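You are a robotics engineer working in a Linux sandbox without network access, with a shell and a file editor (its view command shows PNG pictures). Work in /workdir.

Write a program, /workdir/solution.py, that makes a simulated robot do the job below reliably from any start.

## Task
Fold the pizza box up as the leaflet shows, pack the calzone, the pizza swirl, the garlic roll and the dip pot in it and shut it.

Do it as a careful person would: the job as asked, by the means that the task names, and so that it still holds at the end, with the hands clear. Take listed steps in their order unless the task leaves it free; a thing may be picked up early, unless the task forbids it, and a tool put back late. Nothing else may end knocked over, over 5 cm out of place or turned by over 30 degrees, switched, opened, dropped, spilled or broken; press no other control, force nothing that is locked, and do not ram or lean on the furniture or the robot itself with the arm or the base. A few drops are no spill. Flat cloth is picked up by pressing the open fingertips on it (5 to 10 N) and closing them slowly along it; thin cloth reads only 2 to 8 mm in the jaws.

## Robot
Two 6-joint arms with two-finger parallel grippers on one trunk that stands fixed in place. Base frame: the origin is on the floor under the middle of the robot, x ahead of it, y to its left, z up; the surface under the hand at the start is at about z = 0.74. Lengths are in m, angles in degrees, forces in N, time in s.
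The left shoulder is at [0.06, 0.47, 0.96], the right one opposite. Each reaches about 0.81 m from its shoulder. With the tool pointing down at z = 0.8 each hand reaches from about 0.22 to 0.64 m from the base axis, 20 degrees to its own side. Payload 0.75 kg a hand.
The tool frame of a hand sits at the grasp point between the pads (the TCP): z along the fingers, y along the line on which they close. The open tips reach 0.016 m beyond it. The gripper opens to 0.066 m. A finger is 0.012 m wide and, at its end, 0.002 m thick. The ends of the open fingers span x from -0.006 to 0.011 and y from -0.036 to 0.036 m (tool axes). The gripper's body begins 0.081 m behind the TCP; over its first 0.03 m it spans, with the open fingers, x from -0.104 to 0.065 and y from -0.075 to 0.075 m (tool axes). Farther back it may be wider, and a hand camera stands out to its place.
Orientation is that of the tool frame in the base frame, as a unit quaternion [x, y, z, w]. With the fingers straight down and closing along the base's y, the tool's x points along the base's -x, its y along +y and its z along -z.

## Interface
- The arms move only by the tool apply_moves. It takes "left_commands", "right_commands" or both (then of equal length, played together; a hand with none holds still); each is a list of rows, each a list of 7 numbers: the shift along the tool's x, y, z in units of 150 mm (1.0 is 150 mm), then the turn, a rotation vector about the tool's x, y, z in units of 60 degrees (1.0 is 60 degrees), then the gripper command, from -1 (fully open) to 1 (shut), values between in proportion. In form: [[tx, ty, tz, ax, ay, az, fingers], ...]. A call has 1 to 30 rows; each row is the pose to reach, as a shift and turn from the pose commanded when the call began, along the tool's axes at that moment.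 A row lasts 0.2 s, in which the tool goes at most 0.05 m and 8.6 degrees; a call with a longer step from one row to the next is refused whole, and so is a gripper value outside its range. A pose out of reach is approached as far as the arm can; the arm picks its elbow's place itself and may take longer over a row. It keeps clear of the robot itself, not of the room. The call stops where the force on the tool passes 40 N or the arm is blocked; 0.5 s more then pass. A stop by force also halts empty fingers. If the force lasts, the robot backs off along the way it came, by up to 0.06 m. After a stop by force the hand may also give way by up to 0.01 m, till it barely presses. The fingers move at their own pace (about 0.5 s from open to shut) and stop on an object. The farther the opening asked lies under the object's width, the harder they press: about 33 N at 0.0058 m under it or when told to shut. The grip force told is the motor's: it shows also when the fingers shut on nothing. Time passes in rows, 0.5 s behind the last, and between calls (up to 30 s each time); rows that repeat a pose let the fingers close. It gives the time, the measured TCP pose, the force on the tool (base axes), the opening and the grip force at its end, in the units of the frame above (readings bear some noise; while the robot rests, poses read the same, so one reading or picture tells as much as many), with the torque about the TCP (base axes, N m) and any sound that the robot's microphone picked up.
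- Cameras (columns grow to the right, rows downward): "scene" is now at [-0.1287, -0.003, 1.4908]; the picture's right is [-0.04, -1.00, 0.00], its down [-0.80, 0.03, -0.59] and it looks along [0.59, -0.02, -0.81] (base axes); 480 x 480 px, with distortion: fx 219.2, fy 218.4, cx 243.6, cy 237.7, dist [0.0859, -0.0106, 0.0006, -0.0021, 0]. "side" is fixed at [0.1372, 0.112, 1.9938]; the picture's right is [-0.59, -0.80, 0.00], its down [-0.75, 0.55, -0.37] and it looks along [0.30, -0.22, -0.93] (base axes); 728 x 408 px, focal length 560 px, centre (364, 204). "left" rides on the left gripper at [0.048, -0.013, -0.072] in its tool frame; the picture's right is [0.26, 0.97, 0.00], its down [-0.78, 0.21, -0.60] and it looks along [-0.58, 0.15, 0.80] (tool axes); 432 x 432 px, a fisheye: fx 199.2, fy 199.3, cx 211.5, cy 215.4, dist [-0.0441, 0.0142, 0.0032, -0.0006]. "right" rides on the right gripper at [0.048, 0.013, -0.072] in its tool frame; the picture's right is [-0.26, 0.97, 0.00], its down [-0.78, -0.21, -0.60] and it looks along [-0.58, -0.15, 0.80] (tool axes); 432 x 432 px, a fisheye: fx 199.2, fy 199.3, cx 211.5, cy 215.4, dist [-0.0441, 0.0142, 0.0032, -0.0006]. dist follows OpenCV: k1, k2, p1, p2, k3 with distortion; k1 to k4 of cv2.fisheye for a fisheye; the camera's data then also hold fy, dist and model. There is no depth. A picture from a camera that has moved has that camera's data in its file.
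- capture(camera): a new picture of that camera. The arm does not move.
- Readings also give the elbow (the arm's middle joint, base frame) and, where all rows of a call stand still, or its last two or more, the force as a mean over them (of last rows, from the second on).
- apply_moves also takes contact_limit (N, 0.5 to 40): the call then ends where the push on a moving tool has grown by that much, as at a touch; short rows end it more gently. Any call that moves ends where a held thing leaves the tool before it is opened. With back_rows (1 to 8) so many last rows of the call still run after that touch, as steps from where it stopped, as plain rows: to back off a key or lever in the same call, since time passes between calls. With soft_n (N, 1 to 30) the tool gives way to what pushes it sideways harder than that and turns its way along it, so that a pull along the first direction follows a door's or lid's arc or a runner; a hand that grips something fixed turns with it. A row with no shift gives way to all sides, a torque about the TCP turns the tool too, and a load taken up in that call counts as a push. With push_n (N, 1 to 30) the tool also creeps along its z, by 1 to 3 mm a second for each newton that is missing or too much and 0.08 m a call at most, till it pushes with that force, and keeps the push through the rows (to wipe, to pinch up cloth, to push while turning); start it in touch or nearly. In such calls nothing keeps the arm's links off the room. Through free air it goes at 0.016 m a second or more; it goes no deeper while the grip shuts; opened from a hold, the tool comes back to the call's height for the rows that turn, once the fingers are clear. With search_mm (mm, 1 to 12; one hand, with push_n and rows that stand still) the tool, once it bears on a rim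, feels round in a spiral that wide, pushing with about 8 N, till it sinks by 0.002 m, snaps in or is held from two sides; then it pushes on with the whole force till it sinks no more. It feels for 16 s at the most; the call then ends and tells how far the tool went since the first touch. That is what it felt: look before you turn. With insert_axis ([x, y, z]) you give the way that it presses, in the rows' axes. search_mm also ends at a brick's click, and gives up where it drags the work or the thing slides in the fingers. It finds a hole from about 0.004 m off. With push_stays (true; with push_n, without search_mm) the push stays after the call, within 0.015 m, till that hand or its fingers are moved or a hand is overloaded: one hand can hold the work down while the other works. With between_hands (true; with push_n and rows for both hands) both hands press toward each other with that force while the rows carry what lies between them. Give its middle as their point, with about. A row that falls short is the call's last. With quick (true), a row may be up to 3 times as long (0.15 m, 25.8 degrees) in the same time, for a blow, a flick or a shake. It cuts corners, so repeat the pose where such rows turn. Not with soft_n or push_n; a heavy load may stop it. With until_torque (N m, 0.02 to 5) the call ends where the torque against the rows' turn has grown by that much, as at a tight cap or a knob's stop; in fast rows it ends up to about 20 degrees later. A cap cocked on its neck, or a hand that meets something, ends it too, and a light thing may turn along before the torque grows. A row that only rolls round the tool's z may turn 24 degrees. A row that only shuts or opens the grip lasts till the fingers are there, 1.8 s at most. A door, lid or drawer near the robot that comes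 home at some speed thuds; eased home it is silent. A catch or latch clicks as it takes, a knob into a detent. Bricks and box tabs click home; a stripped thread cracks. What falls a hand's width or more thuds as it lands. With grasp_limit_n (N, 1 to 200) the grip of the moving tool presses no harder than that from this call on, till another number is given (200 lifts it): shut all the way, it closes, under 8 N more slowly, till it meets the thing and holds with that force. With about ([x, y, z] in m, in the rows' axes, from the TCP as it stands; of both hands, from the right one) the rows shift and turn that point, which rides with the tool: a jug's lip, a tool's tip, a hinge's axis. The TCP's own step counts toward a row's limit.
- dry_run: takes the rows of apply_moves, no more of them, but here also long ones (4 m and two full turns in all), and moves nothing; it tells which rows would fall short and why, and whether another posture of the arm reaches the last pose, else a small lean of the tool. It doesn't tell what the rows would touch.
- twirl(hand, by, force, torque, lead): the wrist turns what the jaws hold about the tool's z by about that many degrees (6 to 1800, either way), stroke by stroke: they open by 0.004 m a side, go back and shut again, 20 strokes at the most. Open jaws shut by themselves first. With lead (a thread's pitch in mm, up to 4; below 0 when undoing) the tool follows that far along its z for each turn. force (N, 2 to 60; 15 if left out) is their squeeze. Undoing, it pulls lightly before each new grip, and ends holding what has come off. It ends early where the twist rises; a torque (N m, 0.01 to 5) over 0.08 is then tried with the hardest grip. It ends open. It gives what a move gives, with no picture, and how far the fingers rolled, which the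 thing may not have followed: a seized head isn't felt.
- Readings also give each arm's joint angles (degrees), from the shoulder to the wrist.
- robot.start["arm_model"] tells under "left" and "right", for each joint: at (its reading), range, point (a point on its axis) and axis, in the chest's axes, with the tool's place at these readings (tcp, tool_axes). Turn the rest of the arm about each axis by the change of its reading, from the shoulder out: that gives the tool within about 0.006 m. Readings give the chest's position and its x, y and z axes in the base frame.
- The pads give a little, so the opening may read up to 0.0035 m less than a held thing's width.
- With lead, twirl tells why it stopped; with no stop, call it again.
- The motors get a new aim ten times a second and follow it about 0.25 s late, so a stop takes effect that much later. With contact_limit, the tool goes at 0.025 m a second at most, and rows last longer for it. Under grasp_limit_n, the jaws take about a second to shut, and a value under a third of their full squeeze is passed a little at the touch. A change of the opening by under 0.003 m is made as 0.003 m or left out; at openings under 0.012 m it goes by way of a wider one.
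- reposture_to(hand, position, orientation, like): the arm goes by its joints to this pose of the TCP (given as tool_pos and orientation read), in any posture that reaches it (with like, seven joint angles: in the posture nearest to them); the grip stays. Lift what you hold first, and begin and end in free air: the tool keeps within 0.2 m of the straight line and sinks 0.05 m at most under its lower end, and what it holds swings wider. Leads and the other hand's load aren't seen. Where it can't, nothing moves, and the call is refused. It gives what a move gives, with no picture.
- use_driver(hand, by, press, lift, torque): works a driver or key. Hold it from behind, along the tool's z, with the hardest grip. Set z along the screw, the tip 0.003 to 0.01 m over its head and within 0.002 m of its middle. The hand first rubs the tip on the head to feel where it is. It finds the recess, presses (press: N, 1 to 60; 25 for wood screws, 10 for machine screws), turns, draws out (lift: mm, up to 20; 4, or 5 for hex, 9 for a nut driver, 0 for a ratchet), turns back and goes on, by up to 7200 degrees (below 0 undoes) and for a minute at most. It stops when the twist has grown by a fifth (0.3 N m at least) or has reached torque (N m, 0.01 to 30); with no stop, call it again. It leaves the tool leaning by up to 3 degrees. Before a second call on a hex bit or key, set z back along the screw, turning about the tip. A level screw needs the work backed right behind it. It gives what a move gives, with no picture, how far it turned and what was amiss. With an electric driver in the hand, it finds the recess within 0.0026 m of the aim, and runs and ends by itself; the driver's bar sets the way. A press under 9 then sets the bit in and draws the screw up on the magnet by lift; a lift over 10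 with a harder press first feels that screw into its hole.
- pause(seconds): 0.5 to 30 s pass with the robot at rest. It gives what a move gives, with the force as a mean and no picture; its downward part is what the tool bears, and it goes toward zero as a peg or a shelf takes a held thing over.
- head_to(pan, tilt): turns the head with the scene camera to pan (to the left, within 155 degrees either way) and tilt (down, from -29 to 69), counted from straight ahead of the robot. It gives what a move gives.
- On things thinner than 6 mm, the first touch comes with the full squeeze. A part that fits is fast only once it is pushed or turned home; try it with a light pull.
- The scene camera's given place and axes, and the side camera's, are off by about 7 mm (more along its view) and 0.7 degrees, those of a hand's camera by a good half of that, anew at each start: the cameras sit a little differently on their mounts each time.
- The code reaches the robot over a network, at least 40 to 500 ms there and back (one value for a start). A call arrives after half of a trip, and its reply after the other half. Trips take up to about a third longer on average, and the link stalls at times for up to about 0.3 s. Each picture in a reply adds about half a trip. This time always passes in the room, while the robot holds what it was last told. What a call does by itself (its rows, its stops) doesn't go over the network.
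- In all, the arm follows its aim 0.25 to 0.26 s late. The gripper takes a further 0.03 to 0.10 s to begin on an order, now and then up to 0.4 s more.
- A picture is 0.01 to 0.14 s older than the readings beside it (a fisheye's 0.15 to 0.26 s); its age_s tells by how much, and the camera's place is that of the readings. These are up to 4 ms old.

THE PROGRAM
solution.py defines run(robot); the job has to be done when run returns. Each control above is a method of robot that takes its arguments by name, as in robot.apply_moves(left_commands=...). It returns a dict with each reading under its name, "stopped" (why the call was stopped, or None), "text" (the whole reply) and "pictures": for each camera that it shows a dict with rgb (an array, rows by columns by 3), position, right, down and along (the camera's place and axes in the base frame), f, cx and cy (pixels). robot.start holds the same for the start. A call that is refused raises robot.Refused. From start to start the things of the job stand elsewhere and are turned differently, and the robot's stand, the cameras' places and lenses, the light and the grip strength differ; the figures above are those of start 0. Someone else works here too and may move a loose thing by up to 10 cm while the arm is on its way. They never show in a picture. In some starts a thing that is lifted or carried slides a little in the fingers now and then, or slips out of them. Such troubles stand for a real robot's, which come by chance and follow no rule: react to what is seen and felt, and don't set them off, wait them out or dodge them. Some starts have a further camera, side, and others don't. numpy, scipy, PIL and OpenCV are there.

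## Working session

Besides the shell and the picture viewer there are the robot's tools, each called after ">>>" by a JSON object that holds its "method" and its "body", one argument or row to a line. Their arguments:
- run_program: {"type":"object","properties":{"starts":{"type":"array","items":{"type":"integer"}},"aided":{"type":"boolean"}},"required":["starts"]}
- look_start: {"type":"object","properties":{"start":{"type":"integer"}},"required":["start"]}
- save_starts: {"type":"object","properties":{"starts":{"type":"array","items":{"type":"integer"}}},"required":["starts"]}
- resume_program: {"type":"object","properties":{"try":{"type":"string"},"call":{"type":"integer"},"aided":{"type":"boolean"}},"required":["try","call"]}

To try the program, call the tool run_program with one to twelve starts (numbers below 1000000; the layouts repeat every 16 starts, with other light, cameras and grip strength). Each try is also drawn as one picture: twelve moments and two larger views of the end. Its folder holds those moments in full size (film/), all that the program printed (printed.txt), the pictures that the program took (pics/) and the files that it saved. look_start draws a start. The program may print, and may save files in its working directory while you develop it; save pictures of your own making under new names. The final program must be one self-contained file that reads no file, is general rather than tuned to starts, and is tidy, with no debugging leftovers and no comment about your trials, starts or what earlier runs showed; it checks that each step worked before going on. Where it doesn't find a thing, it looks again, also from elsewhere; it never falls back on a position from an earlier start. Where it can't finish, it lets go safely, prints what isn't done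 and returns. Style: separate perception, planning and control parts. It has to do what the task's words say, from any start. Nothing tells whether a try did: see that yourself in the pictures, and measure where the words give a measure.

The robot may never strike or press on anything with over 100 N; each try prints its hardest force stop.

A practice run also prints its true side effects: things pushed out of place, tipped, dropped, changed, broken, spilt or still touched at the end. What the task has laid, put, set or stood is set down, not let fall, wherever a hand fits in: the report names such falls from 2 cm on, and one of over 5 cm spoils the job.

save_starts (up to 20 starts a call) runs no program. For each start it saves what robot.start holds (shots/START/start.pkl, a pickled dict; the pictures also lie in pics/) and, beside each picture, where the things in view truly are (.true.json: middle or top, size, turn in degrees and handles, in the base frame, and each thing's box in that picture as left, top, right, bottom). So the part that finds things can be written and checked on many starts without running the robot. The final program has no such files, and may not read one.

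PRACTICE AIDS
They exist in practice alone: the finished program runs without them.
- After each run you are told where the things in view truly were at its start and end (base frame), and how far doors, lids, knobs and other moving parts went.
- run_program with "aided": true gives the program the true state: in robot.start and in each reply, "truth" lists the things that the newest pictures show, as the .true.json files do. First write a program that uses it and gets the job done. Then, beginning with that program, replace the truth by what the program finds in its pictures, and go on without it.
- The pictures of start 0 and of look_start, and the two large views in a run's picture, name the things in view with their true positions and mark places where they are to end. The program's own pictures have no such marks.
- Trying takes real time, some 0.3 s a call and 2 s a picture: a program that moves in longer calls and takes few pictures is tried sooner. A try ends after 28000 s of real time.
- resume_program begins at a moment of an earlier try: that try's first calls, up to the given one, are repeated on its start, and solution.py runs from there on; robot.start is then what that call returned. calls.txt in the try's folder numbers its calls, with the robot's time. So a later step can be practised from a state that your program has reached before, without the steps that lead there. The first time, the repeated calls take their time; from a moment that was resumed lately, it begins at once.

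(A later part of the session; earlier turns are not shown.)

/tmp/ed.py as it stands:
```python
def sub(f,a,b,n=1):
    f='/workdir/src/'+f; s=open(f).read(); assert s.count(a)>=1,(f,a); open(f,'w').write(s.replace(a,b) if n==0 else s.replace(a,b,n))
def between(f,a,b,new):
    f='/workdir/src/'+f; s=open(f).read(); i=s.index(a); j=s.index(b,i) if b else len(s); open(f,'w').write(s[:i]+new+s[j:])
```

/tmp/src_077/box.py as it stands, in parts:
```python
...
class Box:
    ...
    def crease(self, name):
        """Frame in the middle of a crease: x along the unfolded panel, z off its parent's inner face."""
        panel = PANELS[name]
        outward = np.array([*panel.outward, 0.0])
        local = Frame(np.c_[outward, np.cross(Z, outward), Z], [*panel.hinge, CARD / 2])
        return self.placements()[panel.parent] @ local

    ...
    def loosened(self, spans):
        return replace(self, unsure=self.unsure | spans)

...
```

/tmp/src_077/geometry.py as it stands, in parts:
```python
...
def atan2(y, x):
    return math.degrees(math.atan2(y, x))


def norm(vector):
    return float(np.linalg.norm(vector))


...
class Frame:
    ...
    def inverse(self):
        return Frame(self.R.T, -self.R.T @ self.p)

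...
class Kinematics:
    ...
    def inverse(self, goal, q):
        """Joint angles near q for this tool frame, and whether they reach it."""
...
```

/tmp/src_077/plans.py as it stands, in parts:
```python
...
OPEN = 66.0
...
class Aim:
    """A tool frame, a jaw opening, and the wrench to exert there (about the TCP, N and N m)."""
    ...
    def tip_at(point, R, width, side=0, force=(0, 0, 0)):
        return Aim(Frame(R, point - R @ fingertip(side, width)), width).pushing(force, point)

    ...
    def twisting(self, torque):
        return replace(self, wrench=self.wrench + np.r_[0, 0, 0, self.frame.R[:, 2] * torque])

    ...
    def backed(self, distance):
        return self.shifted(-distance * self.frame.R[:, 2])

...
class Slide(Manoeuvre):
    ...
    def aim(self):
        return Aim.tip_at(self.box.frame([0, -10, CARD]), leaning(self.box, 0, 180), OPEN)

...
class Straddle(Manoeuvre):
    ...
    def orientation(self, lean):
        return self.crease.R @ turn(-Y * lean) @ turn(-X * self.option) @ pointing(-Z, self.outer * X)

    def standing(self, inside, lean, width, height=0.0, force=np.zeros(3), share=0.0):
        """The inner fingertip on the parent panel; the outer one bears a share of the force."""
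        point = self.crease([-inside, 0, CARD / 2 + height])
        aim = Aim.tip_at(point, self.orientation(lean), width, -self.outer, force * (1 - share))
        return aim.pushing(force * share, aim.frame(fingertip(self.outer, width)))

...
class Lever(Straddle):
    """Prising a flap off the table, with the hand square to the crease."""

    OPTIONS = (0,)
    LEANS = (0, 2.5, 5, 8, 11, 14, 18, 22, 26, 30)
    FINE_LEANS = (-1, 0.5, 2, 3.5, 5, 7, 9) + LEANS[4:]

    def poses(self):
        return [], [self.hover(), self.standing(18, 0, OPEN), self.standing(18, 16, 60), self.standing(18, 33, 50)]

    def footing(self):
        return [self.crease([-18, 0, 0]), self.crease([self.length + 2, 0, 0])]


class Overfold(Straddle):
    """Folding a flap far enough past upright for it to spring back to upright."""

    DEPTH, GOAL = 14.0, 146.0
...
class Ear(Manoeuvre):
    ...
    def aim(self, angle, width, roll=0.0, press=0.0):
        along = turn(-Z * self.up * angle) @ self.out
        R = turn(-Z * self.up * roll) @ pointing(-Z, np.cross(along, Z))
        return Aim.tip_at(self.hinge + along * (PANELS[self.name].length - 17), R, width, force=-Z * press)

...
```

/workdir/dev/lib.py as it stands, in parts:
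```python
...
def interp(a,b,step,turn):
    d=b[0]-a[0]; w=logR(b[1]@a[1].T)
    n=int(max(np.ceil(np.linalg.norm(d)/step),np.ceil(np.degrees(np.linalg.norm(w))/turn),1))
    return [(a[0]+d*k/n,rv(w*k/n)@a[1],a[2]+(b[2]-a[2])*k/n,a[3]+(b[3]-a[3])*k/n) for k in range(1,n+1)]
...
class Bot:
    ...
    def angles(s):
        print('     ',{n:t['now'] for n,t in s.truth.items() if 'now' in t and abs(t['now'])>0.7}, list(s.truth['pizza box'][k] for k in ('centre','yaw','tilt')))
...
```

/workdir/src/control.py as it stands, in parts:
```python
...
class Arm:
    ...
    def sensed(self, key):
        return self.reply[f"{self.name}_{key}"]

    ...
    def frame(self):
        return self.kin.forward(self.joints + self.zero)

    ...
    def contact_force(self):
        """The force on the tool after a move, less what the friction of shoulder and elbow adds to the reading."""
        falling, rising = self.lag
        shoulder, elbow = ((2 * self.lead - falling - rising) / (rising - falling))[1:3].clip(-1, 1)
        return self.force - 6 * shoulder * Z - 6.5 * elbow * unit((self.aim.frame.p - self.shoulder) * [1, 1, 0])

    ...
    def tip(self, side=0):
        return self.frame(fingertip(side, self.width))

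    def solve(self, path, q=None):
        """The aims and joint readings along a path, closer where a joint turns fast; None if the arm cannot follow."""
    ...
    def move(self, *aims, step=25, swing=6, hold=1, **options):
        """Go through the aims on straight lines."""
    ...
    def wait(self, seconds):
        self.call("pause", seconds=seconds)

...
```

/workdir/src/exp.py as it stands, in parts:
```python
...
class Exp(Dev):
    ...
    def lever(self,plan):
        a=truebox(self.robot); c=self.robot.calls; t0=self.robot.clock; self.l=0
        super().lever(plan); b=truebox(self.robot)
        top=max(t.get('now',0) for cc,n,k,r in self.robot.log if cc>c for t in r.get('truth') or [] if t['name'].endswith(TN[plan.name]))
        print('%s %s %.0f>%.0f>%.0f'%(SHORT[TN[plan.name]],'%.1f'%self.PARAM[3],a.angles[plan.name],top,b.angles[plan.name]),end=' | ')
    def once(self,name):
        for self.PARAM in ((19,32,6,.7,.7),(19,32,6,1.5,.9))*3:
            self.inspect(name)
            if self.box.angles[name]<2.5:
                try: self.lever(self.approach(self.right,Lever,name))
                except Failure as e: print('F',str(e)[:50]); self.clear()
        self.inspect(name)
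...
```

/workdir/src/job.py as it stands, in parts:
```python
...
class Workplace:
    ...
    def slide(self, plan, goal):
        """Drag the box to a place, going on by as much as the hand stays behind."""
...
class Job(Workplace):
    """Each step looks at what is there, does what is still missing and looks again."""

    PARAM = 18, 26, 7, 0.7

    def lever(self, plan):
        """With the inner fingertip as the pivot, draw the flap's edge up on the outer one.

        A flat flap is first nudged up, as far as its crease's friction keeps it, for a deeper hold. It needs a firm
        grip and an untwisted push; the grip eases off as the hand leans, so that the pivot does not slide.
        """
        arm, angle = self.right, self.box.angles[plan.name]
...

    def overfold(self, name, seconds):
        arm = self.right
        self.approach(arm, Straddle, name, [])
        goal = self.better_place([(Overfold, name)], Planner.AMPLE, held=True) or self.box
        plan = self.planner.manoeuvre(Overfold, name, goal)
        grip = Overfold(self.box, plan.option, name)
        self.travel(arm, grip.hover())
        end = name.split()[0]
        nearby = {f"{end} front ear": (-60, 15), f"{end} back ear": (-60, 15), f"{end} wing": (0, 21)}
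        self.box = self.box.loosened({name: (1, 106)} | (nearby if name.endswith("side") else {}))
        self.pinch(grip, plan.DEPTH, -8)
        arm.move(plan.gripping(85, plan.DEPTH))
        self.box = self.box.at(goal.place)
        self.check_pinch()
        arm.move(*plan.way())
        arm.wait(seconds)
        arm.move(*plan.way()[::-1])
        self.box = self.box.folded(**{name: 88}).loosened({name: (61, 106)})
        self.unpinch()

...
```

```bash
cd /workdir; cat > /tmp/e3.py <<'E'
exec(open('/tmp/ed.py').read())
between('job.py','    PARAM = 18','    def overfold','''    PARAM = 19, 32, 7

    def span_flat(self, plan):
        """Span a flat flap as widely and as deeply as can be; the manoeuvre for the box where that leaves it, and the press.

        The outer fingertip is drawn up against the edge, and the flap is nudged up as far as its crease's friction keeps it.
        """
        arm = self.right
        arm.reach(plan.trailing(6, 14))
        arm.reach(plan.trailing(6, 5), step=10)
        arm.move(plan.trailing(6, 0), plan.trailing(6, -1, -Z * 4), step=3, hold=2)
        arm.move(plan.trailing(-5, -1, -Z * 4 - plan.crease.R[:, 0] * 2), step=3, hold=2)
        shift = plan.crease.R[:, 0] * min(0, plan.crease.inverse()(arm.tip(plan.outer))[0] - plan.length)
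        self.box = self.box.at(self.box.place + shift)
        plan, inside = Lever(self.box, 0, plan.name), OPEN - plan.length
        arm.move(plan.standing(inside, plan.LEVEL, OPEN, -1, -Z * 8, 0.6), plan.standing(inside, plan.LEVEL, OPEN, -1, -Z * 22, 0.2), swing=1.5, hold=3)
        force = -Z * 22 * np.clip(27 / max(arm.force[2], 1), 0.9, 1.6)
        stance = plan.standing(inside, plan.LEVEL, OPEN, -1, force, 0.2)
        arm.move(replace(stance, width=plan.length - 8), hold=5, grasp_limit_n=9)
        arm.move(replace(plan.standing(inside, plan.LEVEL + 2, arm.width, -1, force), width=plan.length - 8), swing=1)
        arm.move(replace(arm.aim, width=OPEN), hold=3)
        arm.move(stance, hold=2)
        force += Z * min(0, arm.contact_force()[2] - 21)
        arm.move(replace(plan.standing(inside, plan.LEVEL, OPEN, -1, force, 0.2), width=plan.length - 8), hold=5, grasp_limit_n=10)
        return plan, force

    def span_raised(self, plan, angle):
        """Span a flap that stands off the table; the manoeuvre and the press."""
        arm, reach = self.right, plan.reach(angle)
        inside = min(20, OPEN - 3.5 - reach)
        width = min(reach + inside + 5, OPEN)
        arm.reach(plan.standing(inside, -1.5, width, 12 + plan.length * sin(angle)))
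        arm.reach(plan.standing(inside, -1.5, width, 6), step=10)
        arm.move(plan.standing(inside, -1.5, width), plan.standing(inside, -1.5, width, -1, -Z * 22), step=3, hold=3)
        force = -Z * 22 * np.clip(26 / max(arm.force[2], 1), 0.9, 1.6)
        arm.move(replace(plan.standing(inside, -1.5, width, -1, force), width=reach - 8 if angle < 24 else 14), hold=5, grasp_limit_n=9)
        return plan, force

    def lever(self, plan):
        """With the inner fingertip as the pivot, draw the flap's edge up on the outer one.

        A flat flap needs a firm grip and an untwisted push; the grip eases off as the hand leans, so that the pivot does not slide.
        """
        arm, angle = self.right, self.box.angles[plan.name]
        self.box, flat = self.box.loosened({plan.name: (0, min(angle + 54, 100))}), angle < 12
        grip, press, push = self.PARAM[:3] if flat else (9, 20, 4)
        plan, force = self.span_flat(plan) if flat else self.span_raised(plan, angle)
        inside, width, floor = -plan.crease.inverse()(arm.tip(-plan.outer))[0], arm.width, arm.aim.width
        push, twist = plan.crease.R[:, 0] * push, 0.0
        force -= push / 2
        with suppress(Failure):
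            for lean in plan.FINE_LEANS if flat else plan.LEANS:
                arm.move(replace(plan.standing(inside, lean, width, -1, force).twisting(twist), width=floor), swing=2, hold=0,
                         grasp_limit_n=min(grip, float(np.interp(lean, [-1, 2, 5, 13, 18, 24, 30], [11, 16, grip, grip, 14, 8, 7]))))
                excess = arm.contact_force() - push - Z * np.interp(lean, [11, 30], [press, 16])
                force += np.clip([0.6 * excess[0], 0.6 * excess[1], max(excess[2], norm(arm.force) - 33)], -8, 8)
                twist += 0.7 * (arm.sensed("torque") @ arm.frame.R[:, 2])
                inside, width = inside - (width - arm.width) / 2, arm.width
                if width < floor + 1 or arm.sensed("finger_force") < 2 or abs(arm.wanted[4]) < 17:
                    break
            else:
                arm.wait(3)
        inside, width = inside + 4, min(OPEN, max(width + 12, 40))
        with suppress(Failure):
            arm.move(plan.standing(inside - 4, lean, arm.width, 0.5), plan.standing(inside, lean, width, 2), hold=2)
        way = [plan.standing(inside, lean, width, 10), plan.standing(inside, lean / 2, width, 22 + plan.length)]
        arm.move(*way if arm.solve(way) else [arm.aim.backed(30 + plan.length)], hold=0)

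''')
sub('plans.py','''    FINE_LEANS = (-1, 0.5, 2, 3.5, 5, 7, 9) + LEANS[4:]
''','''    FINE_LEANS = (-1, 0.5, 2, 3.5, 5, 7, 9) + LEANS[4:]
    LEVEL = -atan2(CARD, OPEN)

    def reach(self, angle):
        """How far the flap's edge lies beyond the crease."""
        return self.length * cos(angle) + CARD / 2 * sin(angle)

    def trailing(self, gap, height, force=np.zeros(3)):
        """The outer fingertip over the table beyond the flap's edge, and the inner one clear of the card."""
        point = self.crease([self.length + gap, 0, height - CARD / 2])
        return Aim.tip_at(point, self.orientation(self.LEVEL - 3), OPEN, self.outer, force)
''')
sub('exp.py','((19,32,6,.7,.7),(19,32,6,1.5,.9))*3','((19,32,7,0),)*5')
sub('exp.py',"'%.1f'%self.PARAM[3]","''")
E
python /tmp/e3.py
```

```text
(no output)
```

>>> {"method": "run_program", "body": {
  "starts": [4,13,14],
  "aided": true
}}

```text
start 4: the program ran to its end; ended at 678 s after 370 calls; force stops 0; side effects: none; picture: runs/080_start4/film.png
truly, at the start (base frame, m): pizza box middle [0.343, -0.15, 0.741], turned 168.0 degrees; calzone middle [0.36, 0.154, 0.762], turned -87.0 degrees; pizza box inside top [0.342, -0.152, 0.743], turned 168.0 degrees; pizza swirl middle [0.44, 0.15, 0.76], turned -53.0 degrees; garlic roll middle [0.52, 0.145, 0.762], turned -93.0 degrees; dip pot middle [0.598, 0.141, 0.762], turned -83.0 degrees; cooling board middle [0.48, 0.147, 0.745], turned -93.0 degrees; pizza box inner wall middle [0.38, 0.021, 0.741], turned to 0.0 degrees (shut 90.0, open 0.0); folded class t-shirt middle [0.426, 0.373, 0.791], turned -90.0 degrees; pizza box wall top middle [0.374, -0.006, 0.741], turned to -0.0 degrees (shut 90.0, open 0.0); folded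 class t-shirt middle [0.428, 0.38, 0.771], turned -89.0 degrees; folded class t-shirt middle [0.416, 0.374, 0.75], turned -91.0 degrees; pizza box front wall middle [0.368, -0.032, 0.741], turned to -0.0 degrees (shut 90.0, open 0.0); pizza box right front ear middle [0.256, -0.006, 0.741], turned to -0.0 degrees (shut 90.0, open 0.0); pizza box right side middle [0.23, -0.126, 0.741], turned to 0.0 degrees (shut 90.0, open 0.0); pizza box left front ear middle [0.482, -0.055, 0.741], turned to -0.0 degrees (shut 90.0, open 0.0)
truly, at the end (base frame, m): pizza box middle [0.419, -0.125, 0.742], turned 167.0 degrees; calzone middle [0.36, 0.154, 0.762], turned -87.0 degrees; pizza box inside top [0.419, -0.127, 0.743], turned 167.0 degrees; pizza swirl middle [0.44, 0.15, 0.76], turned -53.0 degrees; garlic roll middle [0.52, 0.145, 0.762], turned -93.0 degrees; dip pot middle [0.598, 0.141, 0.762], turned -83.0 degrees; folded class t-shirt middle [0.426, 0.373, 0.791], turned -90.0 degrees; pizza box lid flap middle [0.341, -0.464, 0.742], turned to 0.2 degrees (shut 90.0, open 0.0); folded class t-shirt middle [0.428, 0.38, 0.771], turned -89.0 degrees; folded class t-shirt middle [0.416, 0.374, 0.75], turned -91.0 degrees; pizza box lid middle [0.366, -0.355, 0.741], turned to 0.1 degrees (shut 90.0, open 0.0); pizza box right lid wing middle [0.262, -0.335, 0.742], turned to 0.3 degrees (shut 90.0, open 0.0); pizza box left lid wing middle [0.469, -0.382, 0.744], turned to 7.9 degrees (shut 90.0, open 0.0); pizza box back wall middle [0.392, -0.243, 0.742], turned to -0.1 degrees (shut 90.0, open 0.0); pizza box right back ear middle [0.28, -0.216, 0.744], turned to 0.1 degrees (shut 90.0, open 0.0); pizza box left back ear middle [0.505, -0.268, 0.744], turned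 to 0.3 degrees (shut 90.0, open 0.0)
truly, parts that move: pizza box inner wall turns from 90 (shut) to 0 (open) degrees: 0 at the start, 0 to 0 on the way, -0 at the end; pizza box wall top turns from 90 (shut) to 0 (open) degrees: -0 at the start, -0 to -0 on the way, 0 at the end; pizza box front wall turns from 90 (shut) to 0 (open) degrees: -0 at the start, -0 to 0.2 on the way, 0.2 at the end; pizza box right front ear turns from 90 (shut) to 0 (open) degrees: -0 at the start, -0 to 0.2 on the way, 0.2 at the end; pizza box right side turns from 90 (shut) to 0 (open) degrees: 0 at the start, 0 to 19 on the way, 4.4 at the end; pizza box left front ear turns from 90 (shut) to 0 (open) degrees: -0 at the start, -0 to 0.5 on the way, 0.4 at the end; pizza box right back ear turns from 90 (shut) to 0 (open) degrees: 0 at the start, 0 to 0.2 on the way, 0.1 at the end; pizza box back wall turns from 90 (shut) to 0 (open) degrees: -0 at the start, -0.3 to 0.1 on the way, -0.1 at the end
fS  0>2>0 | fS  0>21>5 | nS  0>10>0 | nS  0>19>4 | fW  0>6>1 | fW  1>25>8 | FL  0>13>0 | FL  0>11>0 | FL  0>12>0 | FL  0>11>0 | FL  0>12>0 | 370 t678 END flap  | nS=4 fW=8 fS=5 box 419 -125 742 yaw -13 tilt 0
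wall 368

start 13: the program ran to its end; ended at 859 s after 532 calls; force stops 1, the hardest at 40 N; side effects: none; picture: runs/080_start13/film.png
truly, at the start (base frame, m): pizza box middle [0.322, -0.173, 0.741], turned 175.0 degrees; calzone middle [0.228, 0.151, 0.762], turned -81.0 degrees; pizza box inside top [0.322, -0.175, 0.743], turned 175.0 degrees; pizza swirl middle [0.307, 0.155, 0.76], turned -47.0 degrees; garlic roll middle [0.387, 0.16, 0.762], turned -87.0 degrees; dip pot middle [0.465, 0.165, 0.762], turned -77.0 degrees; cooling board middle [0.347, 0.158, 0.745], turned -87.0 degrees; folded class t-shirt middle [0.376, 0.373, 0.791], turned -90.0 degrees; pizza box front wall middle [0.333, -0.053, 0.741], turned to -0.0 degrees (shut 90.0, open 0.0); pizza box wall top middle [0.336, -0.025, 0.741], turned to -0.0 degrees (shut 90.0, open 0.0); folded class t-shirt middle [0.378, 0.38, 0.771], turned -89.0 degrees; pizza box inner wall middle [0.338, 0.001, 0.741], turned to 0.0 degrees (shut 90.0, open 0.0); pizza box left side middle [0.437, -0.184, 0.741], turned to 0.0 degrees (shut 90.0, open 0.0); pizza box right side middle [0.207, -0.162, 0.741], turned to 0.0 degrees (shut 90.0, open 0.0); folded class t-shirt middle [0.366, 0.374, 0.75], turned -91.0 degrees; pizza box left front ear middle [0.448, -0.062, 0.741], turned to -0.0 degrees (shut 90.0, open 0.0)
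truly, at the end (base frame, m): pizza box middle [0.346, -0.127, 0.742], turned 179.0 degrees; calzone middle [0.227, 0.159, 0.762], turned -82.0 degrees; pizza box inside top [0.346, -0.128, 0.743], turned 179.0 degrees; pizza swirl middle [0.307, 0.162, 0.76], turned -48.0 degrees; garlic roll middle [0.387, 0.165, 0.762], turned -89.0 degrees; dip pot middle [0.465, 0.167, 0.762], turned -79.0 degrees; folded class t-shirt middle [0.376, 0.373, 0.791], turned -90.0 degrees; folded class t-shirt middle [0.378, 0.38, 0.771], turned -89.0 degrees; pizza box lid flap middle [0.341, -0.474, 0.742], turned to 2.5 degrees (shut 90.0, open 0.0); folded class t-shirt middle [0.366, 0.374, 0.75], turned -91.0 degrees; pizza box lid middle [0.342, -0.363, 0.741], turned to 0.1 degrees (shut 90.0, open 0.0); pizza box right lid wing middle [0.236, -0.365, 0.742], turned to 0.4 degrees (shut 90.0, open 0.0); pizza box left lid wing middle [0.448, -0.368, 0.742], turned to 3.0 degrees (shut 90.0, open 0.0); pizza box back wall middle [0.344, -0.248, 0.742], turned to -0.1 degrees (shut 90.0, open 0.0); pizza box right back ear middle [0.229, -0.245, 0.744], turned to 0.2 degrees (shut 90.0, open 0.0); pizza box left back ear middle [0.459, -0.249, 0.743], turned to 0.3 degrees (shut 90.0, open 0.0)
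truly, parts that move: pizza box front wall turns from 90 (shut) to 0 (open) degrees: -0 at the start, -0 to 0.2 on the way, 0.1 at the end; pizza box wall top turns from 90 (shut) to 0 (open) degrees: -0 at the start, -0 to -0 on the way, -0 at the end; pizza box inner wall turns from 90 (shut) to 0 (open) degrees: 0 at the start, 0 to 0 on the way, -0 at the end; pizza box left side turns from 90 (shut) to 0 (open) degrees: 0 at the start, -0.2 to 18.6 on the way, 3.9 at the end; pizza box right side turns from 90 (shut) to 0 (open) degrees: 0 at the start, 0 to 19.7 on the way, 4.8 at the end; pizza box left front ear turns from 90 (shut) to 0 (open) degrees: -0 at the start, -0 to 0.5 on the way, 0.2 at the end; pizza box right front ear turns from 90 (shut) to 0 (open) degrees: -0 at the start, -0 to 0.2 on the way, 0.1 at the end; pizza box lid flap turns from 90 (shut) to 0 (open) degrees: 0 at the start, -0.2 to 17.3 on the way, 2.5 at the end
fS  0>9>0 | fS  0>4>1 | fS  1>13>0 | fS  0>1>0 | fS  0>19>3 | nS  0>9>0 | nS  0>20>5 | fW  0>11>1 | fW  1>11>0 | fW  0>12>0 | fW  0>18>3 | FL  0>0>-0 | FL  -0>11>0 | FL  0>9>0 | FL  0>15>1 | FL  1>17>2 | 532 t858 END flap  | fS=4 nS=5 FL=2 fW=3 box 346 -127 742 yaw -1 tilt 0
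wall 481

start 14: the program ran to its end; ended at 514 s after 344 calls; force stops 1, the hardest at 40 N; side effects: none; picture: runs/080_start14/film.png
truly, at the start (base frame, m): pizza box middle [0.445, -0.104, 0.741], turned 144.0 degrees; calzone middle [0.39, 0.231, 0.762], turned -84.0 degrees; pizza box inside top [0.444, -0.105, 0.743], turned 144.0 degrees; pizza swirl middle [0.47, 0.231, 0.76], turned -50.0 degrees; garlic roll middle [0.55, 0.231, 0.762], turned -90.0 degrees; dip pot middle [0.628, 0.231, 0.762], turned -80.0 degrees; pizza box right side middle [0.351, -0.037, 0.741], turned to 0.0 degrees (shut 90.0, open 0.0); pizza box right back ear middle [0.282, -0.134, 0.741], turned to 0.0 degrees (shut 90.0, open 0.0); pizza box back wall middle [0.375, -0.202, 0.741], turned to -0.0 degrees (shut 90.0, open 0.0); pizza box right front ear middle [0.423, 0.063, 0.741], turned to -0.0 degrees (shut 90.0, open 0.0); pizza box right lid wing middle [0.22, -0.237, 0.741], turned to 0.0 degrees (shut 90.0, open 0.0); pizza box front wall middle [0.516, -0.006, 0.741], turned to -0.0 degrees (shut 90.0, open 0.0); pizza box lid middle [0.308, -0.296, 0.741], turned to -0.0 degrees (shut 90.0, open 0.0); pizza box left side middle [0.539, -0.171, 0.741], turned to 0.0 degrees (shut 90.0, open 0.0); pizza box left back ear middle [0.469, -0.269, 0.741], turned to 0.0 degrees (shut 90.0, open 0.0); pizza box wall top middle [0.532, 0.016, 0.741], turned to -0.0 degrees (shut 90.0, open 0.0)
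truly, at the end (base frame, m): pizza box middle [0.506, -0.101, 0.742], turned 142.0 degrees; calzone middle [0.39, 0.231, 0.762], turned -84.0 degrees; pizza box inside top [0.505, -0.102, 0.743], turned 142.0 degrees; pizza swirl middle [0.47, 0.231, 0.76], turned -50.0 degrees; garlic roll middle [0.55, 0.231, 0.762], turned -90.0 degrees; dip pot middle [0.628, 0.231, 0.762], turned -80.0 degrees; pizza box lid flap middle [0.293, -0.374, 0.744], turned to 7.5 degrees (shut 90.0, open 0.0); folded class t-shirt middle [0.526, 0.423, 0.791], turned -90.0 degrees; folded class t-shirt middle [0.528, 0.43, 0.771], turned -89.0 degrees; pizza box left lid wing middle [0.443, -0.355, 0.744], turned to 6.9 degrees (shut 90.0, open 0.0); folded class t-shirt middle [0.516, 0.424, 0.75], turned -91.0 degrees; pizza box lid middle [0.361, -0.287, 0.741], turned to 0.0 degrees (shut 90.0, open 0.0); pizza box right lid wing middle [0.276, -0.224, 0.742], turned to 0.1 degrees (shut 90.0, open 0.0); pizza box left back ear middle [0.524, -0.266, 0.744], turned to 0.2 degrees (shut 90.0, open 0.0); cooling board middle [0.51, 0.231, 0.745], turned -90.0 degrees; pizza box back wall middle [0.432, -0.196, 0.742], turned to -0.0 degrees (shut 90.0, open 0.0)
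truly, parts that move: pizza box right side turns from 90 (shut) to 0 (open) degrees: 0 at the start, 0 to 14.1 on the way, 0.3 at the end; pizza box right back ear turns from 90 (shut) to 0 (open) degrees: 0 at the start, 0 to 0.5 on the way, 0.3 at the end; pizza box back wall turns from 90 (shut) to 0 (open) degrees: -0 at the start, -0.2 to 0.2 on the way, -0 at the end; pizza box right front ear turns from 90 (shut) to 0 (open) degrees: -0 at the start, -0 to 0.1 on the way, 0.1 at the end; pizza box right lid wing turns from 90 (shut) to 0 (open) degrees: 0 at the start, 0 to 0.1 on the way, 0.1 at the end; pizza box front wall turns from 90 (shut) to 0 (open) degrees: -0 at the start, -0 to 0.3 on the way, 0.2 at the end; pizza box lid turns from 90 (shut) to 0 (open) degrees: -0 at the start, -0.1 to 0.1 on the way, 0 at the end; pizza box left side turns from 90 (shut) to 0 (open) degrees: 0 at the start, 0 to 21.1 on the way, 5.3 at the end
fS  0>0>-0 | fS  -0>21>5 | nS  0>14>0 | nS  0>6>0 | nS  0>7>0 | nS  0>11>0 | nS  0>13>0 | fW  0>9>1 | fW  1>23>7 | FL  0>25>8 | 344 t514 END flap  | fS=5 FL=8 fW=7 box 506 -101 742 yaw -38 tilt 0
wall 290
```

```bash
cd /workdir; python dev/lev4.py 080
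```

```text
start13  far si 0>9>0     i14 z-0.7 dz 0.2 dw-0.4 g15 slant  2>  2 yaw  0>  0 F  12   5  24 tz 0.06 mv 0 0 0.0
start13  far si 1>13>0    i17 z-1.1 dz-0.0 dw-1.0 g18 slant -1> -0 yaw  1>  1 F  12   5  26 tz 0.06 mv 0 0 0.0
start13  far si 0>19>3    i17 z-1.9 dz 0.0 dw-1.4 g19 slant -1>  0 yaw  0>  0 F  14   4  26 tz-0.18 mv 0 0 0.0
start13  near s 0>9>0     i17 z-0.7 dz 0.8 dw-0.7 g17 slant -0> -0 yaw -1> -2 F  11   6  31 tz-0.11 mv -1 0 0.0
start13  near s 0>20>5    i14 z-1.5 dz-0.1 dw-1.4 g18 slant -0> -0 yaw -2> -1 F  11   6  31 tz-0.03 mv 0 0 0.0
start13  far wi 0>11>1  S i24 z-2.3 dz 1.5 dw-1.0 g17 slant -0>  0 yaw  2>  2 F  14   1  26 tz-0.22 mv -2 0 0.0
start13  far wi 1>11>0    i23 z-2.2 dz 1.2 dw-1.0 g16 slant -0> -0 yaw  1>  2 F  15   2  26 tz-0.29 mv -2 -1 0.0
start13  far wi 0>12>0    i23 z-2.1 dz 0.5 dw-1.0 g17 slant -0> -0 yaw  2>  3 F  14   3  25 tz 0.19 mv 0 0 0.0
start13  far wi 0>18>3    i22 z-1.3 dz 0.7 dw-3.4 g19 slant -0> -0 yaw  2>  1 F  16   2  25 tz-0.12 mv -6 0 -0.0
start13  flap   -0>11>0   i21 z-1.7 dz 1.1 dw-1.4 g17 slant -0>  1 yaw  2>  2 F   7  -6  24 tz 0.05 mv 1 1 0.0
start13  flap   0>9>0     i26 z-1.1 dz 0.4 dw-2.1 g15 slant  1>  1 yaw  1>  1 F   8  -2  22 tz-0.22 mv -1 0 0.0
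start13  flap   0>15>1    i26 z-1.3 dz 0.8 dw-2.4 g18 slant  0>  1 yaw  1>  1 F   8  -7  28 tz-0.21 mv 0 1 0.0
start13  flap   1>17>2    i26 z-1.9 dz 1.6 dw-2.3 g19 slant -0>  0 yaw  1>  1 F   9  -7  29 tz-0.24 mv 2 1 0.0
start14  far si -0>21>5   i17 z 1.1 dz-0.1 dw-1.8 g18 slant -1> -0 yaw  0>  0 F  10   6  26 tz-0.08 mv 0 0 0.0
start14  near s 0>14>0    i17 z-0.2 dz 0.4 dw-1.1 g18 slant -0>  0 yaw -1> -1 F   8  10  33 tz 0.18 mv 0 0 0.2
start14  near s 0>6>0     i16 z-0.0 dz 1.5 dw-2.2 g17 slant -0>  0 yaw -2> -1 F   7   3  24 tz-0.06 mv 2 -3 0.5
start14  near s 0>7>0     i16 z-0.3 dz 0.7 dw-0.7 g14 slant  0>  0 yaw -3> -3 F   7  -4  26 tz 0.07 mv 1 -3 -0.4
start14  near s 0>11>0    i17 z-0.1 dz 0.0 dw-0.7 g18 slant -0> -0 yaw -2> -2 F   8   7  28 tz 0.20 mv 0 -1 0.4
start14  near s 0>13>0    i14 z-0.4 dz-0.2 dw-1.1 g19 slant -0> -1 yaw -3> -3 F   8  10  31 tz 0.16 mv 2 -1 -0.4
start14  far wi 0>9>1     i25 z-0.7 dz 0.9 dw-2.6 g17 slant  0> -0 yaw  2>  0 F  12   5  24 tz-0.15 mv -2 2 -0.2
start14  far wi 1>23>7    i21 z-2.4 dz 0.0 dw-1.1 g18 slant -0>  0 yaw  3>  3 F  10   6  26 tz 0.05 mv 0 0 -0.2
start14  flap   0>25>8  S i23 z-4.4 dz 0.1 dw-1.8 g18 slant  1>  2 yaw -1> -1 F  13  -4  30 tz 0.01 mv -6 12 3.0
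start4   far si 0>21>5    i17 z-1.2 dz-0.0 dw-1.1 g16 slant -1> -0 yaw  1>  0 F  12   6  25 tz-0.03 mv -1 1 0.0
start4   near s 0>10>0    i14 z-1.3 dz 1.2 dw-1.1 g17 slant -1>  0 yaw -1>  0 F  11   6  30 tz 0.19 mv 1 0 0.3
start4   near s 0>19>4    i15 z-1.5 dz-0.0 dw-1.1 g16 slant -0>  0 yaw -1> -1 F  10   6  30 tz-0.06 mv 1 0 0.0
start4   far wi 0>6>1     i25 z-1.3 dz 0.1 dw-0.3 g12 slant -0>  1 yaw  2>  1 F  12   1  21 tz-0.11 mv 1 1 0.0
start4   far wi 1>25>8    i26 z-1.9 dz-0.1 dw-1.1 g17 slant -0>  0 yaw  2>  2 F  14   3  25 tz-0.04 mv -1 0 0.0
start4   flap   0>13>0    i26 z-1.1 dz 1.5 dw-4.1 g17 slant -0>  0 yaw  1>  0 F  10  -8  32 tz-0.14 mv 2 1 0.0
start4   flap   0>11>0    i26 z-1.1 dz 1.4 dw-2.9 g16 slant -0>  1 yaw  1>  2 F   8  -7  28 tz-0.01 mv 1 0 0.0
start4   flap   0>12>0    i25 z-1.3 dz 6.5 dw-28.9 g15 slant -0>  2 yaw  1> -1 F   9  -7  33 tz-0.15 mv 7 22 1.0
start4   flap   0>11>0    i26 z-1.1 dz 0.9 dw-1.1 g16 slant -0>  0 yaw  1>  0 F  10  -7  32 tz-0.18 mv 0 0 0.0
start4   flap   0>12>0    i26 z-0.9 dz 0.6 dw-1.1 g16 slant  0>  0 yaw  1>  2 F   9  -8  30 tz 0.12 mv 0 0 0.0
```

```bash
cd /workdir; cat > /tmp/e4.py <<'E'
exec(open('/tmp/ed.py').read())
between('job.py','        stance = plan.standing(inside, plan.LEVEL, OPEN, -1, force, 0.2)','        return plan, force','''        arm.move(replace(plan.standing(inside, plan.LEVEL, OPEN, -1, force, 0.3), width=plan.length - 8), hold=5, grasp_limit_n=8)
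        arm.move(replace(plan.standing(inside, plan.LEVEL + 2, arm.width, -1, force), width=plan.length - 8), swing=1)
        arm.move(replace(arm.aim, width=OPEN), hold=3)
        for _ in range(2):
            arm.move(plan.standing(inside, plan.LEVEL, OPEN, -1, force, self.PARAM[3]), hold=2)
            force += Z * np.clip(max(arm.contact_force()[2] - 26, norm(arm.force) - 32), -8, 4)
        arm.move(replace(arm.aim, width=plan.length - 8), hold=5, grasp_limit_n=8)
''')
sub('exp.py','((19,32,7,0),)*5','((19,32,7,.36),(19,32,7,.46))*3')
sub('exp.py',"SHORT[TN[plan.name]],''","SHORT[TN[plan.name]],self.PARAM[3]")
E
python /tmp/e4.py
```

```text
(no output)
```

>>> {"method": "run_program", "body": {
  "starts": [4,13,14],
  "aided": true
}}

```text
start 4: the program ran to its end; ended at 1356 s after 742 calls; force stops 4, the hardest at 45 N; side effects: none; picture: runs/081_start4/film.png
truly, at the start (base frame, m): pizza box middle [0.343, -0.15, 0.741], turned 168.0 degrees; calzone middle [0.36, 0.154, 0.762], turned -87.0 degrees; pizza box inside top [0.342, -0.152, 0.743], turned 168.0 degrees; pizza swirl middle [0.44, 0.15, 0.76], turned -53.0 degrees; garlic roll middle [0.52, 0.145, 0.762], turned -93.0 degrees; dip pot middle [0.598, 0.141, 0.762], turned -83.0 degrees; cooling board middle [0.48, 0.147, 0.745], turned -93.0 degrees; pizza box inner wall middle [0.38, 0.021, 0.741], turned to 0.0 degrees (shut 90.0, open 0.0); folded class t-shirt middle [0.426, 0.373, 0.791], turned -90.0 degrees; pizza box wall top middle [0.374, -0.006, 0.741], turned to -0.0 degrees (shut 90.0, open 0.0); folded class t-shirt middle [0.428, 0.38, 0.771], turned -89.0 degrees; folded class t-shirt middle [0.416, 0.374, 0.75], turned -91.0 degrees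; pizza box front wall middle [0.368, -0.032, 0.741], turned to -0.0 degrees (shut 90.0, open 0.0); pizza box right front ear middle [0.256, -0.006, 0.741], turned to -0.0 degrees (shut 90.0, open 0.0); pizza box right side middle [0.23, -0.126, 0.741], turned to 0.0 degrees (shut 90.0, open 0.0); pizza box left front ear middle [0.482, -0.055, 0.741], turned to -0.0 degrees (shut 90.0, open 0.0)
truly, at the end (base frame, m): pizza box middle [0.421, -0.113, 0.742], turned 155.0 degrees; calzone middle [0.362, 0.166, 0.762], turned -89.0 degrees; pizza box inside top [0.42, -0.115, 0.743], turned 155.0 degrees; pizza swirl middle [0.442, 0.159, 0.76], turned -55.0 degrees; garlic roll middle [0.521, 0.153, 0.762], turned -95.0 degrees; dip pot middle [0.599, 0.146, 0.762], turned -85.0 degrees; folded class t-shirt middle [0.426, 0.373, 0.791], turned -90.0 degrees; pizza box lid flap middle [0.276, -0.427, 0.75], turned to 24.7 degrees (shut 90.0, open 0.0); folded class t-shirt middle [0.428, 0.38, 0.771], turned -89.0 degrees; folded class t-shirt middle [0.416, 0.374, 0.75], turned -91.0 degrees; pizza box left lid wing middle [0.416, -0.375, 0.742], turned to 3.0 degrees (shut 90.0, open 0.0); pizza box lid middle [0.321, -0.328, 0.741], turned to 0.0 degrees (shut 90.0, open 0.0); pizza box right lid wing middle [0.224, -0.286, 0.742], turned to 0.6 degrees (shut 90.0, open 0.0); pizza box left back ear middle [0.475, -0.271, 0.742], turned to 0.4 degrees (shut 90.0, open 0.0); pizza box back wall middle [0.37, -0.223, 0.742], turned to -0.0 degrees (shut 90.0, open 0.0); pizza box right back ear middle [0.265, -0.174, 0.742], turned to 0.2 degrees (shut 90.0, open 0.0)
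truly, parts that move: pizza box inner wall turns from 90 (shut) to 0 (open) degrees: 0 at the start, 0 to 0.1 on the way, 0.1 at the end; pizza box wall top turns from 90 (shut) to 0 (open) degrees: -0 at the start, -0 to 0.1 on the way, 0.1 at the end; pizza box front wall turns from 90 (shut) to 0 (open) degrees: -0 at the start, -0 to 0.2 on the way, 0.2 at the end; pizza box right front ear turns from 90 (shut) to 0 (open) degrees: -0 at the start, -0 to 0.4 on the way, 0.1 at the end; pizza box right side turns from 90 (shut) to 0 (open) degrees: 0 at the start, -0.2 to 10.1 on the way, 0.4 at the end; pizza box left front ear turns from 90 (shut) to 0 (open) degrees: -0 at the start, -0 to 0.8 on the way, 0.8 at the end; pizza box right back ear turns from 90 (shut) to 0 (open) degrees: 0 at the start, 0 to 0.7 on the way, 0.2 at the end; pizza box back wall turns from 90 (shut) to 0 (open) degrees: -0 at the start, -0.4 to 0.2 on the way, -0 at the end
fS 0.36 0>13>0 | fS 0.46 0>9>0 | fS 0.36 0>10>0 | fS 0.46 0>9>0 | fS 0.36 0>9>0 | fS 0.46 0>11>0 | nS 0.36 0>10>0 | nS 0.46 0>9>0 | nS 0.36 0>9>0 | nS 0.46 0>9>0 | nS 0.36 0>8>0 | nS 0.46 0>3>-0 | fW 0.36 0>9>1 | fW 0.46 1>9>1 | fW 0.36 1>14>1 | fW 0.46 1>12>2 | fW 0.36 2>12>2 | fW 0.46 2>16>3 | F the right arm stopped in row 6 (right hand): the f
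F the right arm stopped in row 1 (right hand): the f
FL 0.36 1>9>0 | FL 0.46 0>7>0 | FL 0.36 0>14>0 | FL 0.46 0>50>25 | 742 t1356 END flap  | FL=25 fW=3 box 421 -113 742 yaw -25 tilt 0
wall 851

start 13: the program ran to its end; ended at 1060 s after 640 calls; force stops 2, the hardest at 43 N; side effects: none; picture: runs/081_start13/film.png
truly, at the start (base frame, m): pizza box middle [0.322, -0.173, 0.741], turned 175.0 degrees; calzone middle [0.228, 0.151, 0.762], turned -81.0 degrees; pizza box inside top [0.322, -0.175, 0.743], turned 175.0 degrees; pizza swirl middle [0.307, 0.155, 0.76], turned -47.0 degrees; garlic roll middle [0.387, 0.16, 0.762], turned -87.0 degrees; dip pot middle [0.465, 0.165, 0.762], turned -77.0 degrees; cooling board middle [0.347, 0.158, 0.745], turned -87.0 degrees; folded class t-shirt middle [0.376, 0.373, 0.791], turned -90.0 degrees; pizza box front wall middle [0.333, -0.053, 0.741], turned to -0.0 degrees (shut 90.0, open 0.0); pizza box wall top middle [0.336, -0.025, 0.741], turned to -0.0 degrees (shut 90.0, open 0.0); folded class t-shirt middle [0.378, 0.38, 0.771], turned -89.0 degrees; pizza box inner wall middle [0.338, 0.001, 0.741], turned to 0.0 degrees (shut 90.0, open 0.0); pizza box left side middle [0.437, -0.184, 0.741], turned to 0.0 degrees (shut 90.0, open 0.0); pizza box right side middle [0.207, -0.162, 0.741], turned to 0.0 degrees (shut 90.0, open 0.0); folded class t-shirt middle [0.366, 0.374, 0.75], turned -91.0 degrees; pizza box left front ear middle [0.448, -0.062, 0.741], turned to -0.0 degrees (shut 90.0, open 0.0)
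truly, at the end (base frame, m): pizza box middle [0.346, -0.115, 0.742], turned 179.0 degrees; calzone middle [0.228, 0.151, 0.762], turned -81.0 degrees; pizza box inside top [0.346, -0.116, 0.743], turned 179.0 degrees; pizza swirl middle [0.307, 0.155, 0.76], turned -47.0 degrees; garlic roll middle [0.387, 0.16, 0.762], turned -87.0 degrees; dip pot middle [0.465, 0.165, 0.762], turned -77.0 degrees; folded class t-shirt middle [0.376, 0.373, 0.791], turned -90.0 degrees; folded class t-shirt middle [0.378, 0.38, 0.771], turned -89.0 degrees; pizza box lid flap middle [0.342, -0.462, 0.742], turned to 1.4 degrees (shut 90.0, open 0.0); folded class t-shirt middle [0.366, 0.374, 0.75], turned -91.0 degrees; pizza box lid middle [0.343, -0.351, 0.741], turned to 0.1 degrees (shut 90.0, open 0.0); pizza box right lid wing middle [0.237, -0.353, 0.742], turned to 0.3 degrees (shut 90.0, open 0.0); pizza box left lid wing middle [0.449, -0.356, 0.745], turned to 11.7 degrees (shut 90.0, open 0.0); pizza box back wall middle [0.345, -0.236, 0.742], turned to -0.1 degrees (shut 90.0, open 0.0); pizza box right back ear middle [0.229, -0.234, 0.742], turned to 0.3 degrees (shut 90.0, open 0.0); pizza box left back ear middle [0.46, -0.236, 0.742], turned to 0.4 degrees (shut 90.0, open 0.0)
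truly, parts that move: pizza box front wall turns from 90 (shut) to 0 (open) degrees: -0 at the start, -0 to 0.2 on the way, 0.1 at the end; pizza box wall top turns from 90 (shut) to 0 (open) degrees: -0 at the start, -0 to -0 on the way, -0 at the end; pizza box inner wall turns from 90 (shut) to 0 (open) degrees: 0 at the start, 0 to 0 on the way, -0 at the end; pizza box left side turns from 90 (shut) to 0 (open) degrees: 0 at the start, 0 to 13.9 on the way, 0.3 at the end; pizza box right side turns from 90 (shut) to 0 (open) degrees: 0 at the start, 0 to 11.1 on the way, 0.5 at the end; pizza box left front ear turns from 90 (shut) to 0 (open) degrees: -0 at the start, -0 to 0.3 on the way, 0.1 at the end; pizza box right front ear turns from 90 (shut) to 0 (open) degrees: -0 at the start, -0 to 0.2 on the way, 0.2 at the end; pizza box lid flap turns from 90 (shut) to 0 (open) degrees: 0 at the start, 0 to 14.6 on the way, 1.4 at the end
fS 0.36 0>10>0 | fS 0.46 0>9>0 | F the right arm stopped in row 5 (right hand): the f
fS 0.46 0>9>0 | fS 0.36 0>6>1 | fS 0.46 1>14>0 | nS 0.36 0>3>1 | nS 0.46 1>9>0 | nS 0.36 0>5>1 | nS 0.46 1>8>0 | nS 0.36 0>11>0 | nS 0.46 0>8>1 | fW 0.36 0>34>12 | FL 0.36 0>15>1 | FL 0.46 1>7>1 | FL 0.36 1>12>1 | FL 0.46 1>12>1 | FL 0.36 1>9>2 | FL 0.46 2>11>1 | 640 t1060 END flap  | FL=1 fW=12 box 346 -115 742 yaw -1 tilt 0
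wall 696

start 14: the program ran to its end; ended at 645 s after 425 calls; force stops 1, the hardest at 42 N; side effects: none; picture: runs/081_start14/film.png
truly, at the start (base frame, m): pizza box middle [0.445, -0.104, 0.741], turned 144.0 degrees; calzone middle [0.39, 0.231, 0.762], turned -84.0 degrees; pizza box inside top [0.444, -0.105, 0.743], turned 144.0 degrees; pizza swirl middle [0.47, 0.231, 0.76], turned -50.0 degrees; garlic roll middle [0.55, 0.231, 0.762], turned -90.0 degrees; dip pot middle [0.628, 0.231, 0.762], turned -80.0 degrees; pizza box right side middle [0.351, -0.037, 0.741], turned to 0.0 degrees (shut 90.0, open 0.0); pizza box right back ear middle [0.282, -0.134, 0.741], turned to 0.0 degrees (shut 90.0, open 0.0); pizza box back wall middle [0.375, -0.202, 0.741], turned to -0.0 degrees (shut 90.0, open 0.0); pizza box right front ear middle [0.423, 0.063, 0.741], turned to -0.0 degrees (shut 90.0, open 0.0); pizza box right lid wing middle [0.22, -0.237, 0.741], turned to 0.0 degrees (shut 90.0, open 0.0); pizza box front wall middle [0.516, -0.006, 0.741], turned to -0.0 degrees (shut 90.0, open 0.0); pizza box lid middle [0.308, -0.296, 0.741], turned to -0.0 degrees (shut 90.0, open 0.0); pizza box left side middle [0.539, -0.171, 0.741], turned to 0.0 degrees (shut 90.0, open 0.0); pizza box left back ear middle [0.469, -0.269, 0.741], turned to 0.0 degrees (shut 90.0, open 0.0); pizza box wall top middle [0.532, 0.016, 0.741], turned to -0.0 degrees (shut 90.0, open 0.0)
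truly, at the end (base frame, m): pizza box middle [0.511, -0.12, 0.741], turned 146.0 degrees; calzone middle [0.39, 0.231, 0.762], turned -84.0 degrees; pizza box inside top [0.51, -0.122, 0.743], turned 146.0 degrees; pizza swirl middle [0.47, 0.231, 0.76], turned -50.0 degrees; garlic roll middle [0.55, 0.231, 0.762], turned -90.0 degrees; dip pot middle [0.628, 0.231, 0.762], turned -80.0 degrees; pizza box lid flap middle [0.316, -0.407, 0.744], turned to 8.2 degrees (shut 90.0, open 0.0); folded class t-shirt middle [0.526, 0.423, 0.791], turned -90.0 degrees; folded class t-shirt middle [0.528, 0.43, 0.771], turned -89.0 degrees; pizza box left lid wing middle [0.464, -0.378, 0.744], turned to 7.7 degrees (shut 90.0, open 0.0); pizza box lid middle [0.378, -0.316, 0.741], turned to 0.0 degrees (shut 90.0, open 0.0); folded class t-shirt middle [0.516, 0.424, 0.75], turned -91.0 degrees; pizza box right lid wing middle [0.289, -0.259, 0.742], turned to 0.1 degrees (shut 90.0, open 0.0); pizza box left back ear middle [0.539, -0.285, 0.745], turned to 0.3 degrees (shut 90.0, open 0.0); pizza box back wall middle [0.443, -0.22, 0.741], turned to -0.0 degrees (shut 90.0, open 0.0); cooling board middle [0.51, 0.231, 0.745], turned -90.0 degrees
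truly, parts that move: pizza box right side turns from 90 (shut) to 0 (open) degrees: 0 at the start, 0 to 37 on the way, 15.9 at the end; pizza box right back ear turns from 90 (shut) to 0 (open) degrees: 0 at the start, 0 to 0.1 on the way, -0 at the end; pizza box back wall turns from 90 (shut) to 0 (open) degrees: -0 at the start, -0.1 to 0.2 on the way, -0 at the end; pizza box right front ear turns from 90 (shut) to 0 (open) degrees: -0 at the start, -0.2 to 0.4 on the way, -0.2 at the end; pizza box right lid wing turns from 90 (shut) to 0 (open) degrees: 0 at the start, 0 to 0.1 on the way, 0.1 at the end; pizza box front wall turns from 90 (shut) to 0 (open) degrees: -0 at the start, -0 to 0.6 on the way, 0.2 at the end; pizza box lid turns from 90 (shut) to 0 (open) degrees: -0 at the start, -0.2 to 0.1 on the way, 0 at the end; pizza box left side turns from 90 (shut) to 0 (open) degrees: 0 at the start, -0.2 to 24.9 on the way, 8.1 at the end
fS 0.36 0>1>-0 | fS 0.46 -0>14>0 | fS 0.36 0>25>8 | nS 0.36 0>16>1 | nS 0.46 1>37>16 | fW 0.36 0>12>0 | fW 0.46 0>8>1 | fW 0.36 1>12>0 | fW 0.46 0>8>1 | fW 0.36 1>12>0 | fW 0.46 0>26>8 | FL 0.36 0>28>8 | 425 t645 END flap  | nS=16 fS=8 FL=8 fW=8 box 511 -120 741 yaw -34 tilt 0
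wall 446
```

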